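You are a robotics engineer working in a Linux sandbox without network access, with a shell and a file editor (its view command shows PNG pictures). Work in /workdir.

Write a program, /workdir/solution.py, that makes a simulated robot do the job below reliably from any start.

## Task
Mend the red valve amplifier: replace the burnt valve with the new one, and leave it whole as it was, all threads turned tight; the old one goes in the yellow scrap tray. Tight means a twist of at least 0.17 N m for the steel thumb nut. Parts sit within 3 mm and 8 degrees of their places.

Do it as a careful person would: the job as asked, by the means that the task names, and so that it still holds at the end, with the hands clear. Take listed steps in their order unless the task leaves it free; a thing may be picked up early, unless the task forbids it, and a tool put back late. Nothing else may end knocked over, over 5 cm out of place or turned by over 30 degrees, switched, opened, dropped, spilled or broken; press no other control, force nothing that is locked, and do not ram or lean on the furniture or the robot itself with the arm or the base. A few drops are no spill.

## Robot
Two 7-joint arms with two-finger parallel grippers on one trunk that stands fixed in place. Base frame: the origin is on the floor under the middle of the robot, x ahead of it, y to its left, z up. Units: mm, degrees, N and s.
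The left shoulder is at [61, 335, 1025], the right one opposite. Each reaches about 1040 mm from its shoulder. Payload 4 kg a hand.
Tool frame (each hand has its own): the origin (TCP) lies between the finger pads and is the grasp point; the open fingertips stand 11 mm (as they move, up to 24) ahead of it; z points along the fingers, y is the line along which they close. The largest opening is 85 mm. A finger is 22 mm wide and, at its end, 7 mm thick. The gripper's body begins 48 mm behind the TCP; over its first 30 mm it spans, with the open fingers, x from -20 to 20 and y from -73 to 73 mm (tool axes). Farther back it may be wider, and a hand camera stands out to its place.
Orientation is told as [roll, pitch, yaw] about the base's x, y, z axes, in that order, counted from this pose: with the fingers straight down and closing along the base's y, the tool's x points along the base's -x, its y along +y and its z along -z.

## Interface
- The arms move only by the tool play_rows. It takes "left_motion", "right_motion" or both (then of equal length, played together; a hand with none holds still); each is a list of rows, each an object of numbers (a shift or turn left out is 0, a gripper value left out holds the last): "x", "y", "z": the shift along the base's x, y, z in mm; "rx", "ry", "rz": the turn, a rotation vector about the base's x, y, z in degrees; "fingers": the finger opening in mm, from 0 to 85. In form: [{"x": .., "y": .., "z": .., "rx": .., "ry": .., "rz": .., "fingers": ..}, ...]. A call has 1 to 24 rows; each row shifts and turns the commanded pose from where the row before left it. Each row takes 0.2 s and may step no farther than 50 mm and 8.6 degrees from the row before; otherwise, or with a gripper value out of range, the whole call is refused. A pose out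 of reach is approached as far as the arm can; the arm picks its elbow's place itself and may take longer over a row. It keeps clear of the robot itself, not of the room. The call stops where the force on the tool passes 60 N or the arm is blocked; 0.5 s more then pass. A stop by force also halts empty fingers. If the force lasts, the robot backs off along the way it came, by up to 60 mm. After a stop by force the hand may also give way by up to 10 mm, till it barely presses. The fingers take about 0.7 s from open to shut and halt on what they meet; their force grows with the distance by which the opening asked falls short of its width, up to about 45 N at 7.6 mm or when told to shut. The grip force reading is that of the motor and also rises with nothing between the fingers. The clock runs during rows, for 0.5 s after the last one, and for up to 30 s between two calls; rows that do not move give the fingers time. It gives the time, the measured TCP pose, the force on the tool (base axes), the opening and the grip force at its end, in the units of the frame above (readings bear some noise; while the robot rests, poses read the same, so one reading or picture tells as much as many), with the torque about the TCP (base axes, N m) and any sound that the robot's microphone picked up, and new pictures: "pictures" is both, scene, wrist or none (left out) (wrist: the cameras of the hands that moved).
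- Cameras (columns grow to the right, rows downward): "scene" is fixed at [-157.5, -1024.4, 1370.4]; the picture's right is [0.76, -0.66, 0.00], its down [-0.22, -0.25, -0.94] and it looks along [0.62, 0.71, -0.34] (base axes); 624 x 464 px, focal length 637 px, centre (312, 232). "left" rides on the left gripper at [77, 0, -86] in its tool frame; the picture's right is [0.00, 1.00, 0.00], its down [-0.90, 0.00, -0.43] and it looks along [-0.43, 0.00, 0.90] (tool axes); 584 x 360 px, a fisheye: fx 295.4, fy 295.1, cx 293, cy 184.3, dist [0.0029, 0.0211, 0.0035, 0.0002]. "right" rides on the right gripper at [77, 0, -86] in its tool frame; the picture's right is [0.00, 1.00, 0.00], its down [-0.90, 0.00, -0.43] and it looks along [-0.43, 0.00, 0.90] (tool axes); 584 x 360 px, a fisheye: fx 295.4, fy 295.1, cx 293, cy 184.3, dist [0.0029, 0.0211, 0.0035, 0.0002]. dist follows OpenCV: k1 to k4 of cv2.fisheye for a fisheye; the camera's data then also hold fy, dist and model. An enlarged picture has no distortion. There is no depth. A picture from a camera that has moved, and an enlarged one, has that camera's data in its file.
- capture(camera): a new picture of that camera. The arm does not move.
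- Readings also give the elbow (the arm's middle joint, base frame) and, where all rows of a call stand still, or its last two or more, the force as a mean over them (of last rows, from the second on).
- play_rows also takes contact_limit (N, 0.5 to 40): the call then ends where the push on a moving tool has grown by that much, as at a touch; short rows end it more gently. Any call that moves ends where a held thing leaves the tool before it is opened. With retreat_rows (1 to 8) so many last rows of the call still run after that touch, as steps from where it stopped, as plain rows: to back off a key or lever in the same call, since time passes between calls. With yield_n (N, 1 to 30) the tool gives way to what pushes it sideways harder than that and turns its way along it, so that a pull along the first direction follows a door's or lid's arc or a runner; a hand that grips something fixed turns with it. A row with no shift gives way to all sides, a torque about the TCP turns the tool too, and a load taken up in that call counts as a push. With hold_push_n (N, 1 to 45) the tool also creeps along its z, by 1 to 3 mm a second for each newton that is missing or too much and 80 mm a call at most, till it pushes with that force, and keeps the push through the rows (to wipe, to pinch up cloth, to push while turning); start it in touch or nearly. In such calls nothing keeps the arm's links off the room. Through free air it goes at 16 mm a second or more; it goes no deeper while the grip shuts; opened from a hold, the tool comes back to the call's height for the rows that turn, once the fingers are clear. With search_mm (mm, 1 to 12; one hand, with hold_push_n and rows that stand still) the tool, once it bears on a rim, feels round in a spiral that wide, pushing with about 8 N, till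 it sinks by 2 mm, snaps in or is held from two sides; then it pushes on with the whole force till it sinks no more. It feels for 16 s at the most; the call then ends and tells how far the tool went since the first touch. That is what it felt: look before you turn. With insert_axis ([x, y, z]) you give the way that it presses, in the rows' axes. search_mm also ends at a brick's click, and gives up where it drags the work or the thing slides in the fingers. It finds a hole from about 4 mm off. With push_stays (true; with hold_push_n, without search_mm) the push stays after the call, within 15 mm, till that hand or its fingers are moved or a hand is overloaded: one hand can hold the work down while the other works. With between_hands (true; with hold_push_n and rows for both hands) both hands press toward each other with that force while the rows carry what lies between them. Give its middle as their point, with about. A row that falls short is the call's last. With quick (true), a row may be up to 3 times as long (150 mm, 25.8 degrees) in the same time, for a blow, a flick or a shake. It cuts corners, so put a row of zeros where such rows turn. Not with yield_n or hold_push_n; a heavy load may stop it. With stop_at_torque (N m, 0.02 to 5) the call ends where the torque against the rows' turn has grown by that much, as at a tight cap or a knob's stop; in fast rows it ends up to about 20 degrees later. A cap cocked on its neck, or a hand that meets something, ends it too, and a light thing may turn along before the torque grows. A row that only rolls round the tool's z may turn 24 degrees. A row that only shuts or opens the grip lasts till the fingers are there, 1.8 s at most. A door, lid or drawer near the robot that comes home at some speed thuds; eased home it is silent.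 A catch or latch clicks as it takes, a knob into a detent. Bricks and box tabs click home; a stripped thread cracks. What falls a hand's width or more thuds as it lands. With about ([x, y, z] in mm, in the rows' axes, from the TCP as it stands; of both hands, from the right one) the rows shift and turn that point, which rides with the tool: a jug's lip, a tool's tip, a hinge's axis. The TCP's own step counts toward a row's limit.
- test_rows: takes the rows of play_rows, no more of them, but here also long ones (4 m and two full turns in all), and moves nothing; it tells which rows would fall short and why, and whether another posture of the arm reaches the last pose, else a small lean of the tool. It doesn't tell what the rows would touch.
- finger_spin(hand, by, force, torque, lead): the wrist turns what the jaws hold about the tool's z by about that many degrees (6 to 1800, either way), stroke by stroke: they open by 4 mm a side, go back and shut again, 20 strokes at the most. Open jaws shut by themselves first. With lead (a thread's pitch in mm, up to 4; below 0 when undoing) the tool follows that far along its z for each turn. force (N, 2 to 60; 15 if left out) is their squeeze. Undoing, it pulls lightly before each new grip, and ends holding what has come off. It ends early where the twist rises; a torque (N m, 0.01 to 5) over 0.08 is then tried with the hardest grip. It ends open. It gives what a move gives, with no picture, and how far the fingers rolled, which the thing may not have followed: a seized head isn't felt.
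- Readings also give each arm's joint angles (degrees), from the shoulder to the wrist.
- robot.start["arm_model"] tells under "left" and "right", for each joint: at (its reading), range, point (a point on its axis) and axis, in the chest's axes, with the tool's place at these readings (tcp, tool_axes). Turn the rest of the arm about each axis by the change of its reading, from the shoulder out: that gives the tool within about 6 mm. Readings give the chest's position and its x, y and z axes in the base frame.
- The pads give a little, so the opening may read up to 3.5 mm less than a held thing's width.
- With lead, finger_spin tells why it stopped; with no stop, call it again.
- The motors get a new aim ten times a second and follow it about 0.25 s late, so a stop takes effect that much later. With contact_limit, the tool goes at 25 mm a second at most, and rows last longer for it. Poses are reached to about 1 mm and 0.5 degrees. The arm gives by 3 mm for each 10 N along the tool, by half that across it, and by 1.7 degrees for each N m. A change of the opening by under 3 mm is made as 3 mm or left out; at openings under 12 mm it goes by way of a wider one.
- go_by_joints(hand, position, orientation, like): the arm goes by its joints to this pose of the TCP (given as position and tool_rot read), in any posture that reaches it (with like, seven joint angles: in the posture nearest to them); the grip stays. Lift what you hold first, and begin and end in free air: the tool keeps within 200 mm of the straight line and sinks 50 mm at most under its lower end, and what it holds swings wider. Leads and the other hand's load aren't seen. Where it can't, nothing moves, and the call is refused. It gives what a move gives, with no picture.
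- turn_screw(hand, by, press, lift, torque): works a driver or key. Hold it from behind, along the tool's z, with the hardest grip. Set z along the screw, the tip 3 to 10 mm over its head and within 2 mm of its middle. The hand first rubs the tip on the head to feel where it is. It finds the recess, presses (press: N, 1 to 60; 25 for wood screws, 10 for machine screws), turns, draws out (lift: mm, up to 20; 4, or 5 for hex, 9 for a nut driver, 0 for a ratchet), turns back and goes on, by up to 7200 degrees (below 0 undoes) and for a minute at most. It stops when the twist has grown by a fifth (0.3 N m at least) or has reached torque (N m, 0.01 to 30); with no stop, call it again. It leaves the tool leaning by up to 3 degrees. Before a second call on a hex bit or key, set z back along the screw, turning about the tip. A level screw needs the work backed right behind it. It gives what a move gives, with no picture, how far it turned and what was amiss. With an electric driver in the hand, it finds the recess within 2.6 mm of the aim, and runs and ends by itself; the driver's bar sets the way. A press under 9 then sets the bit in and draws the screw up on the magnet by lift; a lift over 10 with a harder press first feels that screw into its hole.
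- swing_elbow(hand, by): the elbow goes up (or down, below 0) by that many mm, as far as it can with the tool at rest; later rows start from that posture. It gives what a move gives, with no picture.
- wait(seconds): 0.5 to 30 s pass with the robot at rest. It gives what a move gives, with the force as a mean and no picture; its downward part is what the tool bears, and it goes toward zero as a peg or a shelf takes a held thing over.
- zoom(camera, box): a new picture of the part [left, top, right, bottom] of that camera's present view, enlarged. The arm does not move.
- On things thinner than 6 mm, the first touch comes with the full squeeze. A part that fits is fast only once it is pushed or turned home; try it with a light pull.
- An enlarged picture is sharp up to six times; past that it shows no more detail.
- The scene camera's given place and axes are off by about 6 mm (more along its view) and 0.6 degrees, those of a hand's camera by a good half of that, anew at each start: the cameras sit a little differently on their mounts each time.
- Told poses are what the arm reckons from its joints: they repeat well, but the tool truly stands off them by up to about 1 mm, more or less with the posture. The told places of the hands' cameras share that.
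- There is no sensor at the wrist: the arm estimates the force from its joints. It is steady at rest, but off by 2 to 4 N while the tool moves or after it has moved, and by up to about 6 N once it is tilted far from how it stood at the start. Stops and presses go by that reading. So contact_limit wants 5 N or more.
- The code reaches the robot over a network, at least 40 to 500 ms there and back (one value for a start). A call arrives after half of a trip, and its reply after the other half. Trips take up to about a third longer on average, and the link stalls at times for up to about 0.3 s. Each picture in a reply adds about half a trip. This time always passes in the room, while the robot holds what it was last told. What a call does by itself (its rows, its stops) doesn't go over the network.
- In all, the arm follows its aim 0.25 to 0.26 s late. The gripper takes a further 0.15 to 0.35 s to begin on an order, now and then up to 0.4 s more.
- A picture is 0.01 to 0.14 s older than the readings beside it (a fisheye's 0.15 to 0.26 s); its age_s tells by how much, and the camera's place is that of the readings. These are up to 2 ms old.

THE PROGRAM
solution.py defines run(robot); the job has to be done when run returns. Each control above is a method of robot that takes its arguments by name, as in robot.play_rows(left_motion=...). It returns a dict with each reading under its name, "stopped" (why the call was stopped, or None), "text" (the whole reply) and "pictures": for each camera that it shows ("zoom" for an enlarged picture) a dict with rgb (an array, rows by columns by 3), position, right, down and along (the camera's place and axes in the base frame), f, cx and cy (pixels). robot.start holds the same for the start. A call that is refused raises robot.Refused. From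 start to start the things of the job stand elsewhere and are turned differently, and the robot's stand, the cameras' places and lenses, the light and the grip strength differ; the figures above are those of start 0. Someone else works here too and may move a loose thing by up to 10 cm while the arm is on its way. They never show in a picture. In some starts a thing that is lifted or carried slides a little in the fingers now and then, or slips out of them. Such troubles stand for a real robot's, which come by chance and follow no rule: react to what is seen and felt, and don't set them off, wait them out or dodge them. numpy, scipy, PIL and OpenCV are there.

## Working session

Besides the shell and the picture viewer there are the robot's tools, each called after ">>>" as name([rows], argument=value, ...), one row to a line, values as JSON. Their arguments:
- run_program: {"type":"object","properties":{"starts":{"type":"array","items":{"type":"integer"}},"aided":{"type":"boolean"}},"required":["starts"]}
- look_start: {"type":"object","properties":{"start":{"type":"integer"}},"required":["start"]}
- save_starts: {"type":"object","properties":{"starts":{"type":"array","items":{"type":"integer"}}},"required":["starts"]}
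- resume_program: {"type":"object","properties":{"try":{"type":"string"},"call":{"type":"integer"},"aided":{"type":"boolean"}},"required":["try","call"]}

Start 0 reads:
time_s: 0.0
left_position: [445.5, 114.5, 1081.4]
left_tool_rot: [0.0, 0.0, 0.1]
left_contact_force: [0.0, 0.0, 0.0]
left_ft_torque: [0.0, 0.0, 0.0]
left_width: 85.2
left_grasp_force: 0.0
left_joint angles: [9.2, 20.5, -29.7, 77.6, 10.1, 84.5, 141.7]
left_elbow: [204.0, 312.9, 1420.0]
right_position: [412.3, -204.1, 1105.9]
right_tool_rot: [0.0, 0.0, -0.2]
right_contact_force: [0.0, 0.0, 0.0]
right_ft_torque: [0.0, 0.0, 0.0]
right_width: 85.2
right_grasp_force: 0.0
right_joint angles: [-30.0, 19.2, -68.9, 84.9, 17.9, 88.0, 141.4]
right_elbow: [169.9, -405.1, 1423.9]
chest position: [0.1, 0.1, 1024.7]
chest axes: [[1.0, 0.0, 0.0], [0.0, 1.0, 0.0], [0.0, 0.0, 1.0]]
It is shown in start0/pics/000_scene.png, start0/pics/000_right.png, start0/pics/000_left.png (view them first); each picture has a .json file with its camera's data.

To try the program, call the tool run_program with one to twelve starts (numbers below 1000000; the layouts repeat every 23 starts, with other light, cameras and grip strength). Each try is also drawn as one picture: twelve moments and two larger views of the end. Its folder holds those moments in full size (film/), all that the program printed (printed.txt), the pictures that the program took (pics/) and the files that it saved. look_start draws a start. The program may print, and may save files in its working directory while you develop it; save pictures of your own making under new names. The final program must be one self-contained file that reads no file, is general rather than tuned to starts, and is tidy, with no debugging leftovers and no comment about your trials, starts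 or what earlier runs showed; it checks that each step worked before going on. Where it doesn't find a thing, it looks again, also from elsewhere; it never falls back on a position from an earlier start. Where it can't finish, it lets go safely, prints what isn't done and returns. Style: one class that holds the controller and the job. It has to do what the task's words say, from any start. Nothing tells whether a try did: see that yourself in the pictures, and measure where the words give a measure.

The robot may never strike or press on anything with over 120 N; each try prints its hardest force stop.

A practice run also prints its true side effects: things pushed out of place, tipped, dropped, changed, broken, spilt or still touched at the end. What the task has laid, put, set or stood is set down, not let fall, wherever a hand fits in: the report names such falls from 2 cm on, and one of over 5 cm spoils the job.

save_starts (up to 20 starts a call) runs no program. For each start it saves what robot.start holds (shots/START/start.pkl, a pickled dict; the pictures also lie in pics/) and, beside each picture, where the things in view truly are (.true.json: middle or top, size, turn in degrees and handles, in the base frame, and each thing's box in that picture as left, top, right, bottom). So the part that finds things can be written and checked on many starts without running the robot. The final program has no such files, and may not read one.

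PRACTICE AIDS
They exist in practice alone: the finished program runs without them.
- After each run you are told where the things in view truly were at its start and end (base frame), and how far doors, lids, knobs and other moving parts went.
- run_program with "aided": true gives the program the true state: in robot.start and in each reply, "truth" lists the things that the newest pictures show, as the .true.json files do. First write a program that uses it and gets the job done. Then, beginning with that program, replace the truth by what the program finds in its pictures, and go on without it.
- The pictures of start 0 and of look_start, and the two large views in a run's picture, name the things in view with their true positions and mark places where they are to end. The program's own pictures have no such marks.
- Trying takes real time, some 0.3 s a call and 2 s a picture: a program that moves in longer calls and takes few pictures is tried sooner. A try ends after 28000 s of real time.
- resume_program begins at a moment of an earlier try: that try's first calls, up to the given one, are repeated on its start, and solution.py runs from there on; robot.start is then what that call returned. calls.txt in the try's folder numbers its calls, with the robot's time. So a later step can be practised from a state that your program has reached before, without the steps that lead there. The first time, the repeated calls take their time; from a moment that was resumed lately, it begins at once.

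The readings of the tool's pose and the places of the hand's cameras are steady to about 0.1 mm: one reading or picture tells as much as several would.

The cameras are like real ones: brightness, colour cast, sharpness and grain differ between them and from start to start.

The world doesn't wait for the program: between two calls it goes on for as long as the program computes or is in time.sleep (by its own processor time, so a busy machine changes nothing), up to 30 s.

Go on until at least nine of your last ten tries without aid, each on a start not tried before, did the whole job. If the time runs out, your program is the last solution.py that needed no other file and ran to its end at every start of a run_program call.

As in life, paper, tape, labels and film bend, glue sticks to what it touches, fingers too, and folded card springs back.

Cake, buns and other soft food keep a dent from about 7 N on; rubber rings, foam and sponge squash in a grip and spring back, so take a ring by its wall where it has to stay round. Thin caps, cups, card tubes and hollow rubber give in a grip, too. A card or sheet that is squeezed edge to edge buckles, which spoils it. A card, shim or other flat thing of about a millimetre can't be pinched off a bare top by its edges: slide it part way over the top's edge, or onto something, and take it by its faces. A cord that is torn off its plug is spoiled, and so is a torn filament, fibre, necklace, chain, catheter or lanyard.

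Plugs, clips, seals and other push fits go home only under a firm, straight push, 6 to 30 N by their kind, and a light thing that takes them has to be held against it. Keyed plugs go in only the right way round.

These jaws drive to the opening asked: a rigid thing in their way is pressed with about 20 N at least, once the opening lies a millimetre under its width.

```bash
cd /workdir && ls -laR . | head -50 && cat start0/pics/*.json && nproc && python3 -V
```

```text
.:
total 16
drwxr-xr-x  4 agent agent 4096 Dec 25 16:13 .
drwxr-xr-x 22 root  root  4096 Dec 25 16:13 ..
drwxr-xr-x  2 agent agent 4096 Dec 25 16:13 pics
drwxr-xr-x  3 agent agent 4096 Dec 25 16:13 start0

./pics:
total 8
drwxr-xr-x 2 agent agent 4096 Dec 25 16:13 .
drwxr-xr-x 4 agent agent 4096 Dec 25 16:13 ..

./start0:
total 12
drwxr-xr-x 3 agent agent 4096 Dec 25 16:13 .
drwxr-xr-x 4 agent agent 4096 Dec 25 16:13 ..
drwxr-xr-x 2 agent agent 4096 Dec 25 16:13 pics

./start0/pics:
total 928
drwxr-xr-x 2 agent agent   4096 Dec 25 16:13 .
drwxr-xr-x 3 agent agent   4096 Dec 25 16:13 ..
-rw-r--r-- 1 agent agent    268 Jan  1  1970 000_left.json
-rw-r--r-- 1 agent agent 306979 Jan  1  1970 000_left.png
-rw-r--r-- 1 agent agent    270 Jan  1  1970 000_right.json
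-rw-r--r-- 1 agent agent 272601 Jan  1  1970 000_right.png
-rw-r--r-- 1 agent agent    197 Jan  1  1970 000_scene.json
-rw-r--r-- 1 agent agent 346230 Jan  1  1970 000_scene.png
{"position": [368.9, 114.9, 1166.6], "right": [-0.0011, 1.0, 0.0003], "down": [0.9025, 0.0008, 0.4306], "along": [0.4306, 0.0008, -0.9025], "f": 295.4, "cx": 293.0, "cy": 184.3, "fy": 295.1, "dist": [0.0029, 0.0211, 0.0035, 0.0002], "model": "fisheye", "age_s": 0.257}{"position": [335.7, -204.3, 1191.5], "right": [0.0027, 1.0, 0.0001], "down": [0.9022, -0.0025, 0.4312], "along": [0.4312, -0.0011, -0.9022], "f": 295.4, "cx": 293.0, "cy": 184.3, "fy": 295.1, "dist": [0.0029, 0.0211, 0.0035, 0.0002], "model": "fisheye", "age_s": 0.217}{"position": [-157.5, -1024.4, 1370.4], "right": [0.755, -0.6557, 0.0], "down": [-0.2207, -0.2541, -0.9417], "along": [0.6175, 0.711, -0.3366], "f": 637.4, "cx": 312.0, "cy": 232.0, "age_s": 0.072}2
Python 3.13.15
```

View /workdir/start0/pics/000_scene.png

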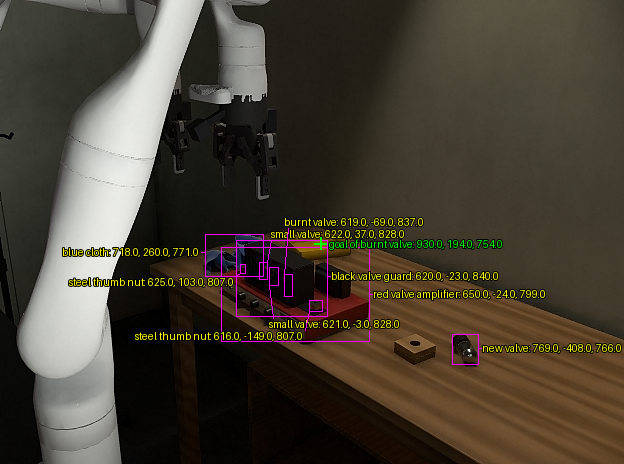

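View /workdir/start0/pics/000_right.png

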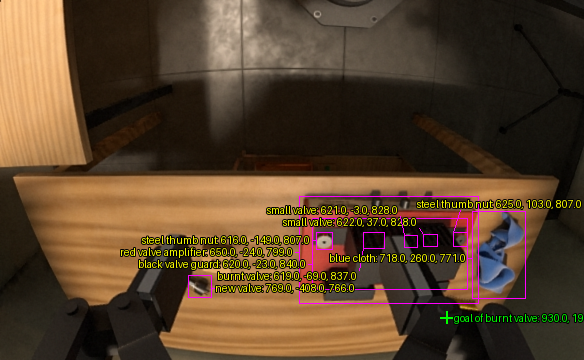

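View /workdir/start0/pics/000_left.png

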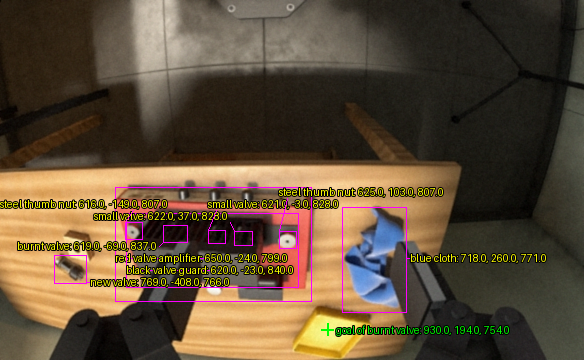

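>>> save_starts(starts=[0,1,2,3,4,5,6,7,8,9,10,11])

```text
shots/0: start.pkl, pics/000_scene.true.json, pics/000_right.true.json, pics/000_left.true.json
shots/1: start.pkl, pics/000_scene.true.json, pics/000_right.true.json, pics/000_left.true.json
shots/2: start.pkl, pics/000_scene.true.json, pics/000_right.true.json, pics/000_left.true.json
shots/3: start.pkl, pics/000_scene.true.json, pics/000_right.true.json, pics/000_left.true.json
shots/4: start.pkl, pics/000_scene.true.json, pics/000_right.true.json, pics/000_left.true.json
shots/5: start.pkl, pics/000_scene.true.json, pics/000_right.true.json, pics/000_left.true.json
shots/6: start.pkl, pics/000_scene.true.json, pics/000_right.true.json, pics/000_left.true.json
shots/7: start.pkl, pics/000_scene.true.json, pics/000_right.true.json, pics/000_left.true.json
shots/8: start.pkl, pics/000_scene.true.json, pics/000_right.true.json, pics/000_left.true.json
shots/9: start.pkl, pics/000_scene.true.json, pics/000_right.true.json, pics/000_left.true.json
shots/10: start.pkl, pics/000_scene.true.json, pics/000_right.true.json, pics/000_left.true.json
shots/11: start.pkl, pics/000_scene.true.json, pics/000_right.true.json, pics/000_left.true.json
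```

```bash
cd /workdir && cat shots/0/pics/000_left.true.json; echo; python3 -c "
import pickle
s=pickle.load(open('shots/0/start.pkl','rb'))
for k,v in s.items():
    if k=='pictures':
        for c,p in v.items(): print(c,{a:(b if a!='rgb' else b.shape) for a,b in p.items()})
    else: print(k,v)
"; ls shots/0/pics; pip list 2>/dev/null
```

```text
{"time_s": 0.0, "things": [{"name": "red valve amplifier", "centre": [650.0, -24.0, 799.0], "size": [320.0, 183.0, 98.0], "yaw": -92.0, "tilt": 0, "foot_top_z": [750.0, 848.0], "box": [115, 187, 311, 301]}, {"name": "black valve guard", "centre": [620.0, -23.0, 840.0], "size": [284.0, 56.0, 88.0], "yaw": -92.0, "tilt": 0, "foot_top_z": [796.0, 884.0], "box": [126, 213, 298, 287]}, {"name": "small valve", "centre": [622.0, 37.0, 828.0], "size": [23.0, 23.0, 61.0], "yaw": -92.0, "tilt": 0, "foot_top_z": [797.0, 858.0], "box": [234, 231, 252, 245]}, {"name": "small valve", "centre": [621.0, -3.0, 828.0], "size": [23.0, 23.0, 61.0], "yaw": -92.0, "tilt": 0, "foot_top_z": [797.0, 858.0], "box": [208, 230, 225, 243]}, {"name": "new valve", "centre": [769.0, -408.0, 766.0], "size": [32.0, 32.0, 79.0], "yaw": -32.0, "tilt": 91, "foot_top_z": [744.0, 788.0], "box": [54, 255, 86, 283]}, {"name": "steel thumb nut", "centre": [625.0, 103.0, 807.0], "size": [25.0, 25.0, 16.0], "yaw": -92.0, "tilt": 0, "foot_top_z": [799.0, 815.0], "box": [279, 231, 296, 248]}, {"name": "steel thumb nut", "centre": [616.0, -149.0, 807.0], "size": [25.0, 25.0, 16.0], "yaw": -92.0, "tilt": 0, "foot_top_z": [799.0, 815.0], "box": [125, 222, 142, 239]}, {"name": "burnt valve", "centre": [619.0, -69.0, 837.0], "size": [32.0, 32.0, 79.0], "yaw": -92.0, "tilt": 0, "foot_top_z": [797.0, 876.0], "box": [163, 225, 187, 242]}, {"name": "yellow scrap tray", "top":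 [930.0, 194.0, 754.0], "size": [120.0, 140.0], "yaw": -111.0}, {"name": "blue cloth", "centre": [718.0, 260.0, 771.0], "corners": [[843.0, 333.0, 752.0], [626.0, 284.0, 773.0], [605.0, 240.0, 751.0], [796.0, 249.0, 781.0]], "top_z": 813.0, "own_corners": [[605.0, 240.0, 751.0], [709.0, 260.0, 751.0], [843.0, 333.0, 752.0], [680.0, 218.0, 754.0]], "lies_open": 0.18, "box": [342, 207, 406, 312]}]}
stopped None
text time_s: 0.0
left_position: [445.5, 114.5, 1081.4]
left_tool_rot: [0.0, 0.0, 0.1]
left_contact_force: [0.0, 0.0, 0.0]
left_ft_torque: [0.0, 0.0, 0.0]
left_width: 85.2
left_grasp_force: 0.0
left_joint angles: [9.2, 20.5, -29.7, 77.6, 10.1, 84.5, 141.7]
left_elbow: [204.0, 312.9, 1420.0]
right_position: [412.3, -204.1, 1105.9]
right_tool_rot: [0.0, 0.0, -0.2]
right_contact_force: [0.0, 0.0, 0.0]
right_ft_torque: [0.0, 0.0, 0.0]
right_width: 85.2
right_grasp_force: 0.0
right_joint angles: [-30.0, 19.2, -68.9, 84.9, 17.9, 88.0, 141.4]
right_elbow: [169.9, -405.1, 1423.9]
chest position: [0.1, 0.1, 1024.7]
chest axes: [[1.0, 0.0, 0.0], [0.0, 1.0, 0.0], [0.0, 0.0, 1.0]]
time_s 0.0
left_position [445.5, 114.5, 1081.4]
left_tool_rot [0.0, 0.0, 0.1]
left_contact_force [0.0, 0.0, 0.0]
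left_ft_torque [0.0, 0.0, 0.0]
left_width 85.2
left_grasp_force 0.0
left_joint angles [9.2, 20.5, -29.7, 77.6, 10.1, 84.5, 141.7]
left_elbow [204.0, 312.9, 1420.0]
right_position [412.3, -204.1, 1105.9]
right_tool_rot [0.0, 0.0, -0.2]
right_contact_force [0.0, 0.0, 0.0]
right_ft_torque [0.0, 0.0, 0.0]
right_width 85.2
right_grasp_force 0.0
right_joint angles [-30.0, 19.2, -68.9, 84.9, 17.9, 88.0, 141.4]
right_elbow [169.9, -405.1, 1423.9]
chest position [0.1, 0.1, 1024.7]
chest axes [[1.0, 0.0, 0.0], [0.0, 1.0, 0.0], [0.0, 0.0, 1.0]]
scene {'position': array([ -157.5, -1024.4,  1370.4]), 'right': array([ 0.755 , -0.6557,  0.    ]), 'down': array([-0.2207, -0.2541, -0.9417]), 'along': array([ 0.6175,  0.711 , -0.3366]), 'f': 637.4, 'cx': 312.0, 'cy': 232.0, 'age_s': 0.072, 'rgb': (464, 624, 3)}
right {'position': array([ 335.7, -204.3, 1191.5]), 'right': array([2.7e-03, 1.0e+00, 1.0e-04]), 'down': array([ 0.9022, -0.0025,  0.4312]), 'along': array([ 0.4312, -0.0011, -0.9022]), 'f': 295.4, 'cx': 293.0, 'cy': 184.3, 'fy': 295.1, 'dist': array([0.0029, 0.0211, 0.0035, 0.0002]), 'model': 'fisheye', 'age_s': 0.217, 'rgb': (360, 584, 3)}
left {'position': array([ 368.9,  114.9, 1166.6]), 'right': array([-1.1e-03,  1.0e+00,  3.0e-04]), 'down': array([9.025e-01, 8.000e-04, 4.306e-01]), 'along': array([ 4.306e-01,  8.000e-04, -9.025e-01]), 'f': 295.4, 'cx': 293.0, 'cy': 184.3, 'fy': 295.1, 'dist': array([0.0029, 0.0211, 0.0035, 0.0002]), 'model': 'fisheye', 'age_s': 0.257, 'rgb': (360, 584, 3)}
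arm_model {'left': {'at': [9.18, 20.55, -29.66, 77.56, 10.06, 84.54, 141.71], 'range': [[-175.0, 175.0], [-126.0, 126.0], [-175.0, 175.0], [2.0, 145.0], [-175.0, 175.0], [-117.0, 117.0], [-175.0, 175.0]], 'point': [[60.0, 330.0, -128.4], [60.9, 335.3, 0.0], [134.8, 329.8, 197.0], [203.9, 313.0, 395.1], [363.1, 179.7, 376.2], [445.8, 114.3, 366.0], [445.6, 114.3, 198.5]], 'axis': [[0.0, 0.0, -1.0], [0.1595, 0.9872, 0.0], [0.3465, -0.056, 0.9364], [0.596, 0.784, -0.1737], [0.782, -0.6158, -0.0961], [0.6187, 0.7856, 0.0002], [-0.0005, 0.0007, -1.0]], 'slides': [False, False, False, False, False, False, False], 'tcp': [445.5, 114.4, 56.5], 'tool_axes': [[-1.0, -0.0011, 0.0005], [-0.0011, 1.0, 0.0007], [-0.0005, 0.0007, -1.0]]}, 'right': {'at': [-30.01, 19.19, -68.92, 84.93, 17.85, 88.01, 141.41], 'range': [[-175.0, 175.0], [-126.0, 126.0], [-175.0, 175.0], [2.0, 145.0], [-175.0, 175.0], [-117.0, 117.0], [-175.0, 175.0]], 'point': [[60.0, -330.0, -128.4], [57.3, -334.7, 0.0], [114.0, -374.8, 198.7], [170.2, -404.6, 399.3], [329.7, -270.3, 394.1], [412.5, -204.4, 390.5], [412.4, -204.1, 223.0]], 'axis': [[0.0, 0.0, 1.0], [0.5001, 0.866, 0.0], [-0.2847, 0.1644, -0.9444], [-0.5832, 0.7522, 0.3067], [-0.783, -0.6211, 0.0343], [-0.6215, 0.7834, 0.0003], [-0.0001, -0.0005, 1.0]], 'slides': [False, False, False, False, False, False, False], 'tcp': [412.4, -204.1, 81.0], 'tool_axes': [[-1.0, 0.0029, -0.0001], [0.0029, 1.0, 0.0006], [0.0001, 0.0005, -1.0]]}}
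000_left.json
000_left.png
000_left.true.json
000_right.json
000_right.png
000_right.true.json
000_scene.json
000_scene.png
000_scene.true.json
```

>>> save_starts(starts=[12,13,14,15,16,17,18,19,20,21,22])

```text
shots/12: start.pkl, pics/000_scene.true.json, pics/000_right.true.json, pics/000_left.true.json
shots/13: start.pkl, pics/000_scene.true.json, pics/000_right.true.json, pics/000_left.true.json
shots/14: start.pkl, pics/000_scene.true.json, pics/000_right.true.json, pics/000_left.true.json
shots/15: start.pkl, pics/000_scene.true.json, pics/000_right.true.json, pics/000_left.true.json
shots/16: start.pkl, pics/000_scene.true.json, pics/000_right.true.json, pics/000_left.true.json
shots/17: start.pkl, pics/000_scene.true.json, pics/000_right.true.json, pics/000_left.true.json
shots/18: start.pkl, pics/000_scene.true.json, pics/000_right.true.json, pics/000_left.true.json
shots/19: start.pkl, pics/000_scene.true.json, pics/000_right.true.json, pics/000_left.true.json
shots/20: start.pkl, pics/000_scene.true.json, pics/000_right.true.json, pics/000_left.true.json
shots/21: start.pkl, pics/000_scene.true.json, pics/000_right.true.json, pics/000_left.true.json
shots/22: start.pkl, pics/000_scene.true.json, pics/000_right.true.json, pics/000_left.true.json
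```

```bash
cd /workdir && cat > tools_layout.py <<'E'
import json,pickle,glob,sys
for s in range(23):
    try: st=pickle.load(open(f'shots/{s}/start.pkl','rb'))
    except: continue
    th={}
    for c in ['scene','left','right']:
        for t in json.load(open(f'shots/{s}/pics/000_{c}.true.json'))['things']:
            th[(t['name'],tuple(t.get('centre',t.get('top',[]))))]=t
    print('---',s,st['left_position'],st['right_position'],st['chest position'],st['pictures']['scene']['position'])
    for k,t in sorted(th.items()):
        print('   ',k[0],k[1],t.get('size'),t.get('yaw'),t.get('tilt'),t.get('foot_top_z'))
E
python3 tools_layout.py
```

```text
--- 0 [445.5, 114.5, 1081.4] [412.3, -204.1, 1105.9] [0.1, 0.1, 1024.7] [ -157.5 -1024.4  1370.4]
    black valve guard (620.0, -23.0, 840.0) [284.0, 56.0, 88.0] -92.0 0 [796.0, 884.0]
    blue cloth (718.0, 260.0, 771.0) None None None None
    burnt valve (619.0, -69.0, 837.0) [32.0, 32.0, 79.0] -92.0 0 [797.0, 876.0]
    new valve (769.0, -408.0, 766.0) [32.0, 32.0, 79.0] -32.0 91 [744.0, 788.0]
    red valve amplifier (650.0, -24.0, 799.0) [320.0, 183.0, 98.0] -92.0 0 [750.0, 848.0]
    small valve (621.0, -3.0, 828.0) [23.0, 23.0, 61.0] -92.0 0 [797.0, 858.0]
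    small valve (622.0, 37.0, 828.0) [23.0, 23.0, 61.0] -92.0 0 [797.0, 858.0]
    steel thumb nut (616.0, -149.0, 807.0) [25.0, 25.0, 16.0] -92.0 0 [799.0, 815.0]
    steel thumb nut (625.0, 103.0, 807.0) [25.0, 25.0, 16.0] -92.0 0 [799.0, 815.0]
    yellow scrap tray (930.0, 194.0, 754.0) [120.0, 140.0] -111.0 None None
--- 1 [476.6, 261.0, 1081.2] [422.7, -180.7, 1074.5] [0.0, 0.2, 1024.8] [   3.4 -890.9 1394.6]
    black valve guard (661.0, 44.0, 840.0) [284.0, 56.0, 88.0] -89.0 0 [796.0, 884.0]
    blue cloth (718.0, 360.0, 771.0) None None None None
    burnt valve (662.0, -2.0, 837.0) [32.0, 32.0, 79.0] -89.0 0 [797.0, 876.0]
    new valve (675.0, -198.0, 766.0) [32.0, 32.0, 79.0] -11.0 91 [749.0, 783.0]
    red valve amplifier (690.0, 45.0, 799.0) [320.0, 183.0, 98.0] -89.0 0 [750.0, 848.0]
    small valve (660.0, 104.0, 828.0) [23.0, 23.0, 61.0] -89.0 0 [797.0, 858.0]
    small valve (661.0, 64.0, 828.0) [23.0, 23.0, 61.0] -89.0 0 [797.0, 858.0]
    steel thumb nut (659.0, 170.0, 807.0) [25.0, 25.0, 16.0] -89.0 0 [799.0, 815.0]
    steel thumb nut (663.0, -82.0, 807.0) [25.0, 25.0, 16.0] -89.0 0 [799.0, 815.0]
    wooden valve holder (653.0, -244.0, 762.0) [56.0, 56.0, 25.0] -109.0 0 [750.0, 775.0]
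    yellow scrap tray (940.0, 254.0, 754.0) [120.0, 140.0] -100.0 None None
--- 2 [408.9, 210.3, 1097.3] [424.8, -175.3, 1122.5] [-0.0, 0.0, 1024.8] [  60.3  643.2 1231.6]
    black valve guard (625.0, 30.0, 840.0) [284.0, 56.0, 88.0] -87.0 0 [796.0, 884.0]
    blue cloth (668.0, 360.0, 771.0) None None None None
    burnt valve (627.0, -16.0, 837.0) [32.0, 32.0, 79.0] -87.0 0 [797.0, 876.0]
    new valve (730.0, -263.0, 766.0) [32.0, 32.0, 79.0] -10.0 91 [742.0, 789.0]
    red valve amplifier (654.0, 31.0, 799.0) [320.0, 183.0, 98.0] -87.0 0 [750.0, 848.0]
    small valve (622.0, 90.0, 828.0) [23.0, 23.0, 61.0] -87.0 0 [797.0, 858.0]
    small valve (624.0, 50.0, 828.0) [23.0, 23.0, 61.0] -87.0 0 [797.0, 858.0]
    steel thumb nut (619.0, 156.0, 807.0) [25.0, 25.0, 16.0] -87.0 0 [799.0, 815.0]
    steel thumb nut (631.0, -96.0, 807.0) [25.0, 25.0, 16.0] -87.0 0 [799.0, 815.0]
    wooden valve holder (646.0, -280.0, 762.0) [56.0, 56.0, 25.0] -110.0 0 [750.0, 775.0]
    yellow scrap tray (851.0, 248.0, 754.0) [120.0, 140.0] -91.0 None None
--- 3 [354.5, 126.1, 1169.5] [406.8, -215.6, 1148.6] [-0.2, -0.0, 1024.7] [ 266.8  403.1 1703.7]
    black valve guard (599.0, 38.0, 840.0) [284.0, 56.0, 88.0] -105.0 0 [796.0, 884.0]
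    burnt valve (587.0, -6.0, 837.0) [32.0, 32.0, 79.0] -105.0 0 [797.0, 876.0]
    new valve (713.0, -328.0, 766.0) [32.0, 32.0, 79.0] -173.0 91 [748.0, 783.0]
    red valve amplifier (627.0, 31.0, 799.0) [320.0, 183.0, 98.0] -105.0 0 [750.0, 848.0]
    small valve (604.0, 58.0, 828.0) [23.0, 23.0, 61.0] -105.0 0 [797.0, 858.0]
    small valve (614.0, 96.0, 828.0) [23.0, 23.0, 61.0] -105.0 0 [797.0, 858.0]
    steel thumb nut (566.0, -83.0, 807.0) [25.0, 25.0, 16.0] -105.0 0 [799.0, 815.0]
    steel thumb nut (631.0, 160.0, 807.0) [25.0, 25.0, 16.0] -105.0 0 [799.0, 815.0]
    wooden valve holder (622.0, -283.0, 762.0) [56.0, 56.0, 25.0] -85.0 0 [750.0, 775.0]
    yellow scrap tray (871.0, 199.0, 754.0) [120.0, 140.0] -85.0 None None
--- 4 [436.3, 145.3, 1121.9] [429.5, -165.7, 1140.7] [0.1, -0.1, 1024.9] [ 375.8 -486.3 1724.2]
    black valve guard (651.0, 50.0, 840.0) [284.0, 56.0, 88.0] -75.0 0 [796.0, 884.0]
    burnt valve (663.0, 5.0, 837.0) [32.0, 32.0, 79.0] -75.0 0 [797.0, 876.0]
    new valve (675.0, -319.0, 766.0) [32.0, 32.0, 79.0] 62.0 91 [749.0, 783.0]
    red valve amplifier (679.0, 57.0, 799.0) [320.0, 183.0, 98.0] -75.0 0 [750.0, 848.0]
    small valve (636.0, 108.0, 828.0) [23.0, 23.0, 61.0] -75.0 0 [797.0, 858.0]
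    small valve (646.0, 69.0, 828.0) [23.0, 23.0, 61.0] -75.0 0 [797.0, 858.0]
    steel thumb nut (619.0, 171.0, 807.0) [25.0, 25.0, 16.0] -75.0 0 [799.0, 815.0]
    steel thumb nut (683.0, -72.0, 807.0) [25.0, 25.0, 16.0] -75.0 0 [799.0, 815.0]
    yellow scrap tray (923.0, 189.0, 754.0) [120.0, 140.0] -88.0 None None
--- 5 [353.7, 128.0, 1153.8] [409.6, -209.0, 1140.9] [-0.1, -0.1, 1024.9] [ 232.   539.3 1575.1]
    black valve guard (653.0, 27.0, 840.0) [284.0, 56.0, 88.0] -88.0 0 [796.0, 884.0]
    burnt valve (655.0, -19.0, 837.0) [32.0, 32.0, 79.0] -88.0 0 [797.0, 876.0]
    new valve (672.0, -320.0, 766.0) [32.0, 32.0, 79.0] -154.0 91 [743.0, 788.0]
    red valve amplifier (682.0, 28.0, 799.0) [320.0, 183.0, 98.0] -88.0 0 [750.0, 848.0]
    small valve (650.0, 86.0, 828.0) [23.0, 23.0, 61.0] -88.0 0 [797.0, 858.0]
    small valve (652.0, 47.0, 828.0) [23.0, 23.0, 61.0] -88.0 0 [797.0, 858.0]
    steel thumb nut (648.0, 152.0, 807.0) [25.0, 25.0, 16.0] -88.0 0 [799.0, 815.0]
    steel thumb nut (658.0, -99.0, 807.0) [25.0, 25.0, 16.0] -88.0 0 [799.0, 815.0]
    yellow scrap tray (929.0, 211.0, 754.0) [120.0, 140.0] -102.0 None None
--- 6 [437.3, 142.2, 1064.5] [424.3, -177.2, 1078.4] [-0.1, 0.0, 1024.6] [ 910.1  516.2 1733.5]
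    black valve guard (576.0, 2.0, 840.0) [284.0, 56.0, 88.0] -79.0 0 [796.0, 884.0]
    blue cloth (668.0, 360.0, 771.0) None None None None
    burnt valve (585.0, -43.0, 837.0) [32.0, 32.0, 79.0] -79.0 0 [797.0, 876.0]
    new valve (697.0, -208.0, 766.0) [32.0, 32.0, 79.0] -92.0 91 [749.0, 783.0]
    red valve amplifier (605.0, 7.0, 799.0) [320.0, 183.0, 98.0] -79.0 0 [750.0, 848.0]
    small valve (565.0, 61.0, 828.0) [23.0, 23.0, 61.0] -79.0 0 [797.0, 858.0]
    small valve (572.0, 21.0, 828.0) [23.0, 23.0, 61.0] -79.0 0 [797.0, 858.0]
    steel thumb nut (552.0, 125.0, 807.0) [25.0, 25.0, 16.0] -79.0 0 [799.0, 815.0]
    steel thumb nut (601.0, -122.0, 807.0) [25.0, 25.0, 16.0] -79.0 0 [799.0, 815.0]
    wooden valve holder (650.0, -250.0, 762.0) [56.0, 56.0, 25.0] -90.0 0 [750.0, 775.0]
    yellow scrap tray (893.0, 279.0, 754.0) [120.0, 140.0] -98.0 None None
--- 7 [426.9, 170.7, 1085.6] [420.5, -186.5, 1075.9] [-0.1, 0.1, 1024.8] [ 138.7 -750.5 1295.4]
    black valve guard (599.0, 37.0, 840.0) [284.0, 56.0, 88.0] -75.0 0 [796.0, 884.0]
    blue cloth (668.0, 310.0, 771.0) None None None None
    burnt valve (611.0, -7.0, 837.0) [32.0, 32.0, 79.0] -75.0 0 [797.0, 876.0]
    new valve (549.0, -308.0, 766.0) [32.0, 32.0, 79.0] 8.0 91 [747.0, 785.0]
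    red valve amplifier (627.0, 45.0, 799.0) [320.0, 183.0, 98.0] -75.0 0 [750.0, 848.0]
    small valve (583.0, 95.0, 828.0) [23.0, 23.0, 61.0] -75.0 0 [797.0, 858.0]
    small valve (593.0, 57.0, 828.0) [23.0, 23.0, 61.0] -75.0 0 [797.0, 858.0]
    steel thumb nut (566.0, 159.0, 807.0) [25.0, 25.0, 16.0] -75.0 0 [799.0, 815.0]
    steel thumb nut (632.0, -84.0, 807.0) [25.0, 25.0, 16.0] -75.0 0 [799.0, 815.0]
    wooden valve holder (662.0, -257.0, 762.0) [56.0, 56.0, 25.0] -101.0 0 [750.0, 775.0]
    yellow scrap tray (871.0, 203.0, 754.0) [120.0, 140.0] -72.0 None None
--- 8 [446.6, 108.5, 1123.8] [394.9, -236.5, 1127.4] [-0.1, 0.1, 1024.9] [ 140.5  653.4 1201.6]
    black valve guard (642.0, -57.0, 840.0) [284.0, 56.0, 88.0] -96.0 0 [796.0, 884.0]
    burnt valve (637.0, -103.0, 837.0) [32.0, 32.0, 79.0] -96.0 0 [797.0, 876.0]
    new valve (753.0, -305.0, 765.0) [32.0, 32.0, 79.0] 87.0 91 [745.0, 786.0]
    red valve amplifier (671.0, -60.0, 799.0) [320.0, 183.0, 98.0] -96.0 0 [750.0, 848.0]
    small valve (644.0, -37.0, 828.0) [23.0, 23.0, 61.0] -96.0 0 [797.0, 858.0]
    small valve (647.0, 3.0, 828.0) [23.0, 23.0, 61.0] -96.0 0 [797.0, 858.0]
    steel thumb nut (629.0, -182.0, 807.0) [25.0, 25.0, 16.0] -96.0 0 [799.0, 815.0]
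    steel thumb nut (654.0, 68.0, 807.0) [25.0, 25.0, 16.0] -96.0 0 [799.0, 815.0]
    yellow scrap tray (883.0, 174.0, 754.0) [120.0, 140.0] -106.0 None None
--- 9 [423.6, 178.1, 1066.6] [439.7, -134.2, 1078.3] [0.1, 0.1, 1024.9] [  65.  -651.4 1189.8]
    black valve guard (593.0, 37.0, 840.0) [284.0, 56.0, 88.0] -77.0 0 [796.0, 884.0]
    blue cloth (668.0, 360.0, 771.0) None None None None
    burnt valve (603.0, -8.0, 837.0) [32.0, 32.0, 79.0] -77.0 0 [797.0, 876.0]
    new valve (573.0, -220.0, 766.0) [32.0, 32.0, 79.0] 66.0 91 [749.0, 783.0]
    red valve amplifier (622.0, 44.0, 799.0) [320.0, 183.0, 98.0] -77.0 0 [750.0, 848.0]
    small valve (579.0, 96.0, 828.0) [23.0, 23.0, 61.0] -77.0 0 [797.0, 858.0]
    small valve (588.0, 57.0, 828.0) [23.0, 23.0, 61.0] -77.0 0 [797.0, 858.0]
    steel thumb nut (565.0, 160.0, 807.0) [25.0, 25.0, 16.0] -77.0 0 [799.0, 815.0]
    steel thumb nut (621.0, -86.0, 807.0) [25.0, 25.0, 16.0] -77.0 0 [799.0, 815.0]
    wooden valve holder (624.0, -243.0, 762.0) [56.0, 56.0, 25.0] -129.0 0 [750.0, 775.0]
    yellow scrap tray (860.0, 292.0, 754.0) [120.0, 140.0] -91.0 None None
--- 10 [460.0, -1.2, 1147.1] [450.1, -469.2, 1118.8] [0.0, 0.2, 1024.6] [ 731.7  266.6 1617.7]
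    black valve guard (532.0, -369.0, 840.0) [284.0, 56.0, 88.0] -143.0 0 [796.0, 884.0]
    burnt valve (496.0, -397.0, 837.0) [32.0, 32.0, 79.0] -143.0 0 [797.0, 876.0]
    new valve (374.0, -622.0, 765.0) [32.0, 32.0, 79.0] -25.0 91 [745.0, 786.0]
    red valve amplifier (550.0, -392.0, 799.0) [320.0, 183.0, 98.0] -143.0 0 [750.0, 848.0]
    small valve (548.0, -357.0, 828.0) [23.0, 23.0, 61.0] -143.0 0 [797.0, 858.0]
    small valve (580.0, -332.0, 828.0) [23.0, 23.0, 61.0] -143.0 0 [797.0, 858.0]
    steel thumb nut (432.0, -445.0, 807.0) [25.0, 25.0, 16.0] -143.0 0 [799.0, 815.0]
    steel thumb nut (633.0, -292.0, 807.0) [25.0, 25.0, 16.0] -143.0 0 [799.0, 815.0]
    wooden valve holder (324.0, -609.0, 762.0) [56.0, 56.0, 25.0] -117.0 0 [750.0, 775.0]
    yellow scrap tray (900.0, -427.0, 754.0) [120.0, 140.0] -146.0 None None
--- 11 [413.8, 200.9, 1099.6] [407.2, -214.8, 1120.6] [-0.2, 0.2, 1024.8] [ 173.4  711.9 1299. ]
    black valve guard (585.0, 31.0, 840.0) [284.0, 56.0, 88.0] -106.0 0 [796.0, 884.0]
    blue cloth (668.0, 310.0, 771.0) None None None None
    burnt valve (573.0, -13.0, 837.0) [32.0, 32.0, 79.0] -106.0 0 [797.0, 876.0]
    new valve (645.0, -327.0, 765.0) [32.0, 32.0, 79.0] -96.0 91 [745.0, 786.0]
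    red valve amplifier (613.0, 23.0, 799.0) [320.0, 183.0, 98.0] -106.0 0 [750.0, 848.0]
    small valve (590.0, 50.0, 828.0) [23.0, 23.0, 61.0] -106.0 0 [797.0, 858.0]
    small valve (601.0, 89.0, 828.0) [23.0, 23.0, 61.0] -106.0 0 [797.0, 858.0]
    steel thumb nut (551.0, -90.0, 807.0) [25.0, 25.0, 16.0] -106.0 0 [799.0, 815.0]
    steel thumb nut (619.0, 152.0, 807.0) [25.0, 25.0, 16.0] -106.0 0 [799.0, 815.0]
    wooden valve holder (650.0, -273.0, 762.0) [56.0, 56.0, 25.0] -74.0 0 [750.0, 775.0]
    yellow scrap tray (873.0, 196.0, 754.0) [120.0, 140.0] -81.0 None None
--- 12 [425.8, 173.8, 1111.4] [472.5, -268.8, 1071.9] [-0.2, 0.1, 1025.1] [  79.9 -611.7 1257.5]
    black valve guard (624.0, -9.0, 840.0) [284.0, 56.0, 88.0] -86.0 0 [796.0, 884.0]
    blue cloth (668.0, 310.0, 771.0) None None None None
    burnt valve (627.0, -55.0, 837.0) [32.0, 32.0, 79.0] -86.0 0 [797.0, 876.0]
    new valve (611.0, -230.0, 766.0) [32.0, 32.0, 79.0] 141.0 91 [745.0, 787.0]
    red valve amplifier (653.0, -7.0, 799.0) [320.0, 183.0, 98.0] -86.0 0 [750.0, 848.0]
    small valve (620.0, 51.0, 828.0) [23.0, 23.0, 61.0] -86.0 0 [797.0, 858.0]
    small valve (623.0, 11.0, 828.0) [23.0, 23.0, 61.0] -86.0 0 [797.0, 858.0]
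    steel thumb nut (615.0, 117.0, 807.0) [25.0, 25.0, 16.0] -86.0 0 [799.0, 815.0]
    steel thumb nut (633.0, -135.0, 807.0) [25.0, 25.0, 16.0] -86.0 0 [799.0, 815.0]
    wooden valve holder (691.0, -288.0, 762.0) [56.0, 56.0, 25.0] -86.0 0 [750.0, 775.0]
    yellow scrap tray (884.0, 159.0, 754.0) [120.0, 140.0] -77.0 None None
--- 13 [362.0, 103.7, 1150.5] [464.0, -282.0, 1100.8] [-0.0, -0.0, 1024.8] [  40.   543.3 1335.5]
    black valve guard (579.0, 20.0, 840.0) [284.0, 56.0, 88.0] -87.0 0 [796.0, 884.0]
    burnt valve (581.0, -25.0, 837.0) [32.0, 32.0, 79.0] -87.0 0 [797.0, 876.0]
    new valve (671.0, -401.0, 766.0) [32.0, 32.0, 79.0] -123.0 91 [749.0, 783.0]
    red valve amplifier (608.0, 22.0, 799.0) [320.0, 183.0, 98.0] -87.0 0 [750.0, 848.0]
    small valve (576.0, 80.0, 828.0) [23.0, 23.0, 61.0] -87.0 0 [797.0, 858.0]
    small valve (578.0, 40.0, 828.0) [23.0, 23.0, 61.0] -87.0 0 [797.0, 858.0]
    steel thumb nut (573.0, 146.0, 807.0) [25.0, 25.0, 16.0] -87.0 0 [799.0, 815.0]
    steel thumb nut (585.0, -105.0, 807.0) [25.0, 25.0, 16.0] -87.0 0 [799.0, 815.0]
    wooden valve holder (621.0, -373.0, 762.0) [56.0, 56.0, 25.0] -84.0 0 [750.0, 775.0]
    yellow scrap tray (879.0, 157.0, 754.0) [120.0, 140.0] -114.0 None None
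--- 14 [441.0, 130.6, 1072.8] [470.2, -272.3, 1083.5] [0.0, 0.1, 1024.9] [ 810.7   24.1 1864.7]
    black valve guard (609.0, -25.0, 840.0) [284.0, 56.0, 88.0] -82.0 0 [796.0, 884.0]
    blue cloth (668.0, 310.0, 771.0) None None None None
    burnt valve (615.0, -71.0, 837.0) [32.0, 32.0, 79.0] -82.0 0 [797.0, 876.0]
    new valve (682.0, -286.0, 803.0) [32.0, 32.0, 79.0] -122.0 0 [764.0, 843.0]
    red valve amplifier (638.0, -21.0, 799.0) [320.0, 183.0, 98.0] -82.0 0 [750.0, 848.0]
    small valve (600.0, 34.0, 828.0) [23.0, 23.0, 61.0] -82.0 0 [797.0, 858.0]
    small valve (606.0, -6.0, 828.0) [23.0, 23.0, 61.0] -82.0 0 [797.0, 858.0]
    steel thumb nut (590.0, 99.0, 807.0) [25.0, 25.0, 16.0] -82.0 0 [799.0, 815.0]
    steel thumb nut (627.0, -150.0, 807.0) [25.0, 25.0, 16.0] -82.0 0 [799.0, 815.0]
    wooden valve holder (682.0, -286.0, 762.0) [56.0, 56.0, 25.0] -122.0 0 [750.0, 775.0]
    yellow scrap tray (883.0, 192.0, 754.0) [120.0, 140.0] -83.0 None None
--- 15 [418.7, 190.0, 1118.3] [418.3, -190.9, 1115.4] [-0.0, 0.0, 1024.8] [  95.7 -722.1 1282.9]
    black valve guard (552.0, 68.0, 840.0) [284.0, 56.0, 88.0] -82.0 0 [796.0, 884.0]
    blue cloth (668.0, 310.0, 771.0) None None None None
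    burnt valve (559.0, 22.0, 837.0) [32.0, 32.0, 79.0] -82.0 0 [797.0, 876.0]
    new valve (671.0, -272.0, 766.0) [32.0, 32.0, 79.0] -99.0 91 [749.0, 783.0]
    red valve amplifier (581.0, 72.0, 799.0) [320.0, 183.0, 98.0] -82.0 0 [750.0, 848.0]
    small valve (544.0, 127.0, 828.0) [23.0, 23.0, 61.0] -82.0 0 [797.0, 858.0]
    small valve (549.0, 88.0, 828.0) [23.0, 23.0, 61.0] -82.0 0 [797.0, 858.0]
    steel thumb nut (534.0, 193.0, 807.0) [25.0, 25.0, 16.0] -82.0 0 [799.0, 815.0]
    steel thumb nut (570.0, -57.0, 807.0) [25.0, 25.0, 16.0] -82.0 0 [799.0, 815.0]
    wooden valve holder (623.0, -259.0, 762.0) [56.0, 56.0, 25.0] -85.0 0 [750.0, 775.0]
    yellow scrap tray (831.0, 186.0, 754.0) [120.0, 140.0] -77.0 None None
--- 16 [370.6, 67.2, 1149.8] [386.7, -249.3, 1110.7] [-0.2, -0.1, 1024.9] [ 370.   467.4 1654.4]
    black valve guard (669.0, -104.0, 840.0) [284.0, 56.0, 88.0] -103.0 0 [796.0, 884.0]
    burnt valve (659.0, -149.0, 837.0) [32.0, 32.0, 79.0] -103.0 0 [797.0, 876.0]
    new valve (577.0, -404.0, 766.0) [32.0, 32.0, 79.0] -162.0 91 [743.0, 789.0]
    red valve amplifier (698.0, -111.0, 799.0) [320.0, 183.0, 98.0] -103.0 0 [750.0, 848.0]
    small valve (674.0, -85.0, 828.0) [23.0, 23.0, 61.0] -103.0 0 [797.0, 858.0]
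    small valve (683.0, -46.0, 828.0) [23.0, 23.0, 61.0] -103.0 0 [797.0, 858.0]
    steel thumb nut (641.0, -227.0, 807.0) [25.0, 25.0, 16.0] -103.0 0 [799.0, 815.0]
    steel thumb nut (697.0, 19.0, 807.0) [25.0, 25.0, 16.0] -103.0 0 [799.0, 815.0]
    yellow scrap tray (854.0, 168.0, 754.0) [120.0, 140.0] -101.0 None None
--- 17 [360.3, 107.6, 1158.8] [406.5, -215.8, 1098.7] [0.0, -0.2, 1024.8] [ 253.3 -738.4 1484. ]
    black valve guard (621.0, -119.0, 840.0) [284.0, 56.0, 88.0] -79.0 0 [796.0, 884.0]
    burnt valve (630.0, -164.0, 837.0) [32.0, 32.0, 79.0] -79.0 0 [797.0, 876.0]
    new valve (671.0, -358.0, 766.0) [32.0, 32.0, 79.0] -103.0 91 [749.0, 783.0]
    red valve amplifier (650.0, -113.0, 799.0) [320.0, 183.0, 98.0] -79.0 0 [750.0, 848.0]
    small valve (610.0, -60.0, 828.0) [23.0, 23.0, 61.0] -79.0 0 [797.0, 858.0]
    small valve (617.0, -99.0, 828.0) [23.0, 23.0, 61.0] -79.0 0 [797.0, 858.0]
    steel thumb nut (597.0, 5.0, 807.0) [25.0, 25.0, 16.0] -79.0 0 [799.0, 815.0]
    steel thumb nut (645.0, -242.0, 807.0) [25.0, 25.0, 16.0] -79.0 0 [799.0, 815.0]
    wooden valve holder (621.0, -348.0, 762.0) [56.0, 56.0, 25.0] -81.0 0 [750.0, 775.0]
    yellow scrap tray (871.0, 195.0, 754.0) [120.0, 140.0] -68.0 None None
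--- 18 [370.8, -66.4, 1146.0] [357.1, -545.5, 1062.1] [0.1, -0.0, 1024.8] [ 492.7  161.5 1685.5]
    black valve guard (465.0, -371.0, 840.0) [284.0, 56.0, 88.0] -145.0 0 [796.0, 884.0]
    burnt valve (427.0, -398.0, 837.0) [32.0, 32.0, 79.0] -145.0 0 [797.0, 876.0]
    new valve (302.0, -655.0, 766.0) [32.0, 32.0, 79.0] 140.0 91 [749.0, 783.0]
    red valve amplifier (481.0, -396.0, 799.0) [320.0, 183.0, 98.0] -145.0 0 [750.0, 848.0]
    small valve (481.0, -360.0, 828.0) [23.0, 23.0, 61.0] -145.0 0 [797.0, 858.0]
    small valve (514.0, -337.0, 828.0) [23.0, 23.0, 61.0] -145.0 0 [797.0, 858.0]
    steel thumb nut (361.0, -444.0, 807.0) [25.0, 25.0, 16.0] -145.0 0 [799.0, 815.0]
    steel thumb nut (568.0, -299.0, 807.0) [25.0, 25.0, 16.0] -145.0 0 [799.0, 815.0]
    wooden valve holder (351.0, -586.0, 762.0) [56.0, 56.0, 25.0] -165.0 0 [750.0, 775.0]
    yellow scrap tray (780.0, -400.0, 754.0) [120.0, 140.0] -136.0 None None
--- 19 [401.1, 224.9, 1140.9] [437.3, -142.3, 1142.3] [0.2, -0.1, 1024.9] [ 374.5 -729.4 1465.2]
    black valve guard (628.0, 40.0, 840.0) [284.0, 56.0, 88.0] -74.0 0 [796.0, 884.0]
    burnt valve (641.0, -4.0, 837.0) [32.0, 32.0, 79.0] -74.0 0 [797.0, 876.0]
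    new valve (688.0, -267.0, 766.0) [32.0, 32.0, 79.0] -93.0 91 [749.0, 783.0]
    red valve amplifier (657.0, 49.0, 799.0) [320.0, 183.0, 98.0] -74.0 0 [750.0, 848.0]
    small valve (612.0, 98.0, 828.0) [23.0, 23.0, 61.0] -74.0 0 [797.0, 858.0]
    small valve (623.0, 60.0, 828.0) [23.0, 23.0, 61.0] -74.0 0 [797.0, 858.0]
    steel thumb nut (593.0, 161.0, 807.0) [25.0, 25.0, 16.0] -74.0 0 [799.0, 815.0]
    steel thumb nut (663.0, -81.0, 807.0) [25.0, 25.0, 16.0] -74.0 0 [799.0, 815.0]
    yellow scrap tray (918.0, 241.0, 754.0) [120.0, 140.0] -86.0 None None
--- 20 [358.7, 114.8, 1153.4] [400.9, -225.1, 1137.5] [0.1, 0.1, 1024.8] [  88.8  715.8 1125.5]
    black valve guard (596.0, 24.0, 840.0) [284.0, 56.0, 88.0] -92.0 0 [796.0, 884.0]
    burnt valve (595.0, -22.0, 837.0) [32.0, 32.0, 79.0] -92.0 0 [797.0, 876.0]
    new valve (580.0, -332.0, 766.0) [32.0, 32.0, 79.0] -158.0 91 [743.0, 788.0]
    red valve amplifier (626.0, 23.0, 799.0) [320.0, 183.0, 98.0] -92.0 0 [750.0, 848.0]
    small valve (597.0, 44.0, 828.0) [23.0, 23.0, 61.0] -92.0 0 [797.0, 858.0]
    small valve (599.0, 84.0, 828.0) [23.0, 23.0, 61.0] -92.0 0 [797.0, 858.0]
    steel thumb nut (591.0, -102.0, 807.0) [25.0, 25.0, 16.0] -92.0 0 [799.0, 815.0]
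    steel thumb nut (602.0, 150.0, 807.0) [25.0, 25.0, 16.0] -92.0 0 [799.0, 815.0]
    wooden valve holder (635.0, -261.0, 762.0) [56.0, 56.0, 25.0] -68.0 0 [750.0, 775.0]
    yellow scrap tray (846.0, 246.0, 754.0) [120.0, 140.0] -90.0 None None
--- 21 [438.8, 138.2, 1108.8] [424.6, -176.5, 1106.7] [-0.1, -0.1, 1024.8] [  52.  -608.5 1264.4]
    black valve guard (614.0, 0.0, 840.0) [284.0, 56.0, 88.0] -95.0 0 [796.0, 884.0]
    blue cloth (668.0, 310.0, 771.0) None None None None
    burnt valve (610.0, -46.0, 837.0) [32.0, 32.0, 79.0] -95.0 0 [797.0, 876.0]
    new valve (656.0, -262.0, 803.0) [32.0, 32.0, 79.0] -103.0 0 [764.0, 843.0]
    red valve amplifier (643.0, -3.0, 799.0) [320.0, 183.0, 98.0] -95.0 0 [750.0, 848.0]
    small valve (615.0, 20.0, 828.0) [23.0, 23.0, 61.0] -95.0 0 [797.0, 858.0]
    small valve (618.0, 59.0, 828.0) [23.0, 23.0, 61.0] -95.0 0 [797.0, 858.0]
    steel thumb nut (603.0, -126.0, 807.0) [25.0, 25.0, 16.0] -95.0 0 [799.0, 815.0]
    steel thumb nut (624.0, 125.0, 807.0) [25.0, 25.0, 16.0] -95.0 0 [799.0, 815.0]
    wooden valve holder (656.0, -262.0, 762.0) [56.0, 56.0, 25.0] -103.0 0 [750.0, 775.0]
    yellow scrap tray (872.0, 245.0, 754.0) [120.0, 140.0] -70.0 None None
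--- 22 [425.3, 174.1, 1124.0] [432.5, -156.8, 1092.5] [-0.1, 0.0, 1024.8] [   65.8 -1077.5  1374.2]
    black valve guard (601.0, 40.0, 840.0) [284.0, 56.0, 88.0] -75.0 0 [796.0, 884.0]
    blue cloth (668.0, 310.0, 771.0) None None None None
    burnt valve (613.0, -4.0, 837.0) [32.0, 32.0, 79.0] -75.0 0 [797.0, 876.0]
    new valve (684.0, -282.0, 766.0) [32.0, 32.0, 79.0] -21.0 91 [749.0, 783.0]
    red valve amplifier (630.0, 48.0, 799.0) [320.0, 183.0, 98.0] -75.0 0 [750.0, 848.0]
    small valve (586.0, 98.0, 828.0) [23.0, 23.0, 61.0] -75.0 0 [797.0, 858.0]
    small valve (596.0, 60.0, 828.0) [23.0, 23.0, 61.0] -75.0 0 [797.0, 858.0]
    steel thumb nut (569.0, 162.0, 807.0) [25.0, 25.0, 16.0] -75.0 0 [799.0, 815.0]
    steel thumb nut (634.0, -81.0, 807.0) [25.0, 25.0, 16.0] -75.0 0 [799.0, 815.0]
    wooden valve holder (648.0, -319.0, 762.0) [56.0, 56.0, 25.0] -116.0 0 [750.0, 775.0]
    yellow scrap tray (872.0, 170.0, 754.0) [120.0, 140.0] -100.0 None None
```

```bash
cd /workdir && cat > mont.py <<'E'
import sys
from PIL import Image, ImageDraw
def mont(paths,out,cols=2,scale=1.0,labels=None):
    ims=[Image.open(p).convert('RGB') if isinstance(p,str) else Image.fromarray(p) for p in paths]
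    w=int(max(i.width for i in ims)*scale);h=int(max(i.height for i in ims)*scale)
    rows=(len(ims)+cols-1)//cols
    M=Image.new('RGB',(w*cols,h*rows))
    for k,i in enumerate(ims):
        i=i.resize((int(i.width*scale),int(i.height*scale)),Image.LANCZOS)
        l=labels[k] if labels else (paths[k][-34:] if isinstance(paths[k],str) else str(k))
        ImageDraw.Draw(i).text((2,2),str(l),fill=(0,255,0))
        M.paste(i,((k%cols)*w,(k//cols)*h))
    M.save(out)
if __name__=='__main__':
    mont(sys.argv[4:],sys.argv[1],int(sys.argv[2]),float(sys.argv[3]))
E
python3 mont.py /tmp/m.png 3 1 $(for s in 3 6 14 10 4 2; do echo shots/$s/pics/000_scene.png; done)
python3 mont.py /tmp/m2.png 3 1 $(for s in 1 9 14 10 18 21; do echo shots/$s/pics/000_right.png; done)
```

```text
(no output)
```

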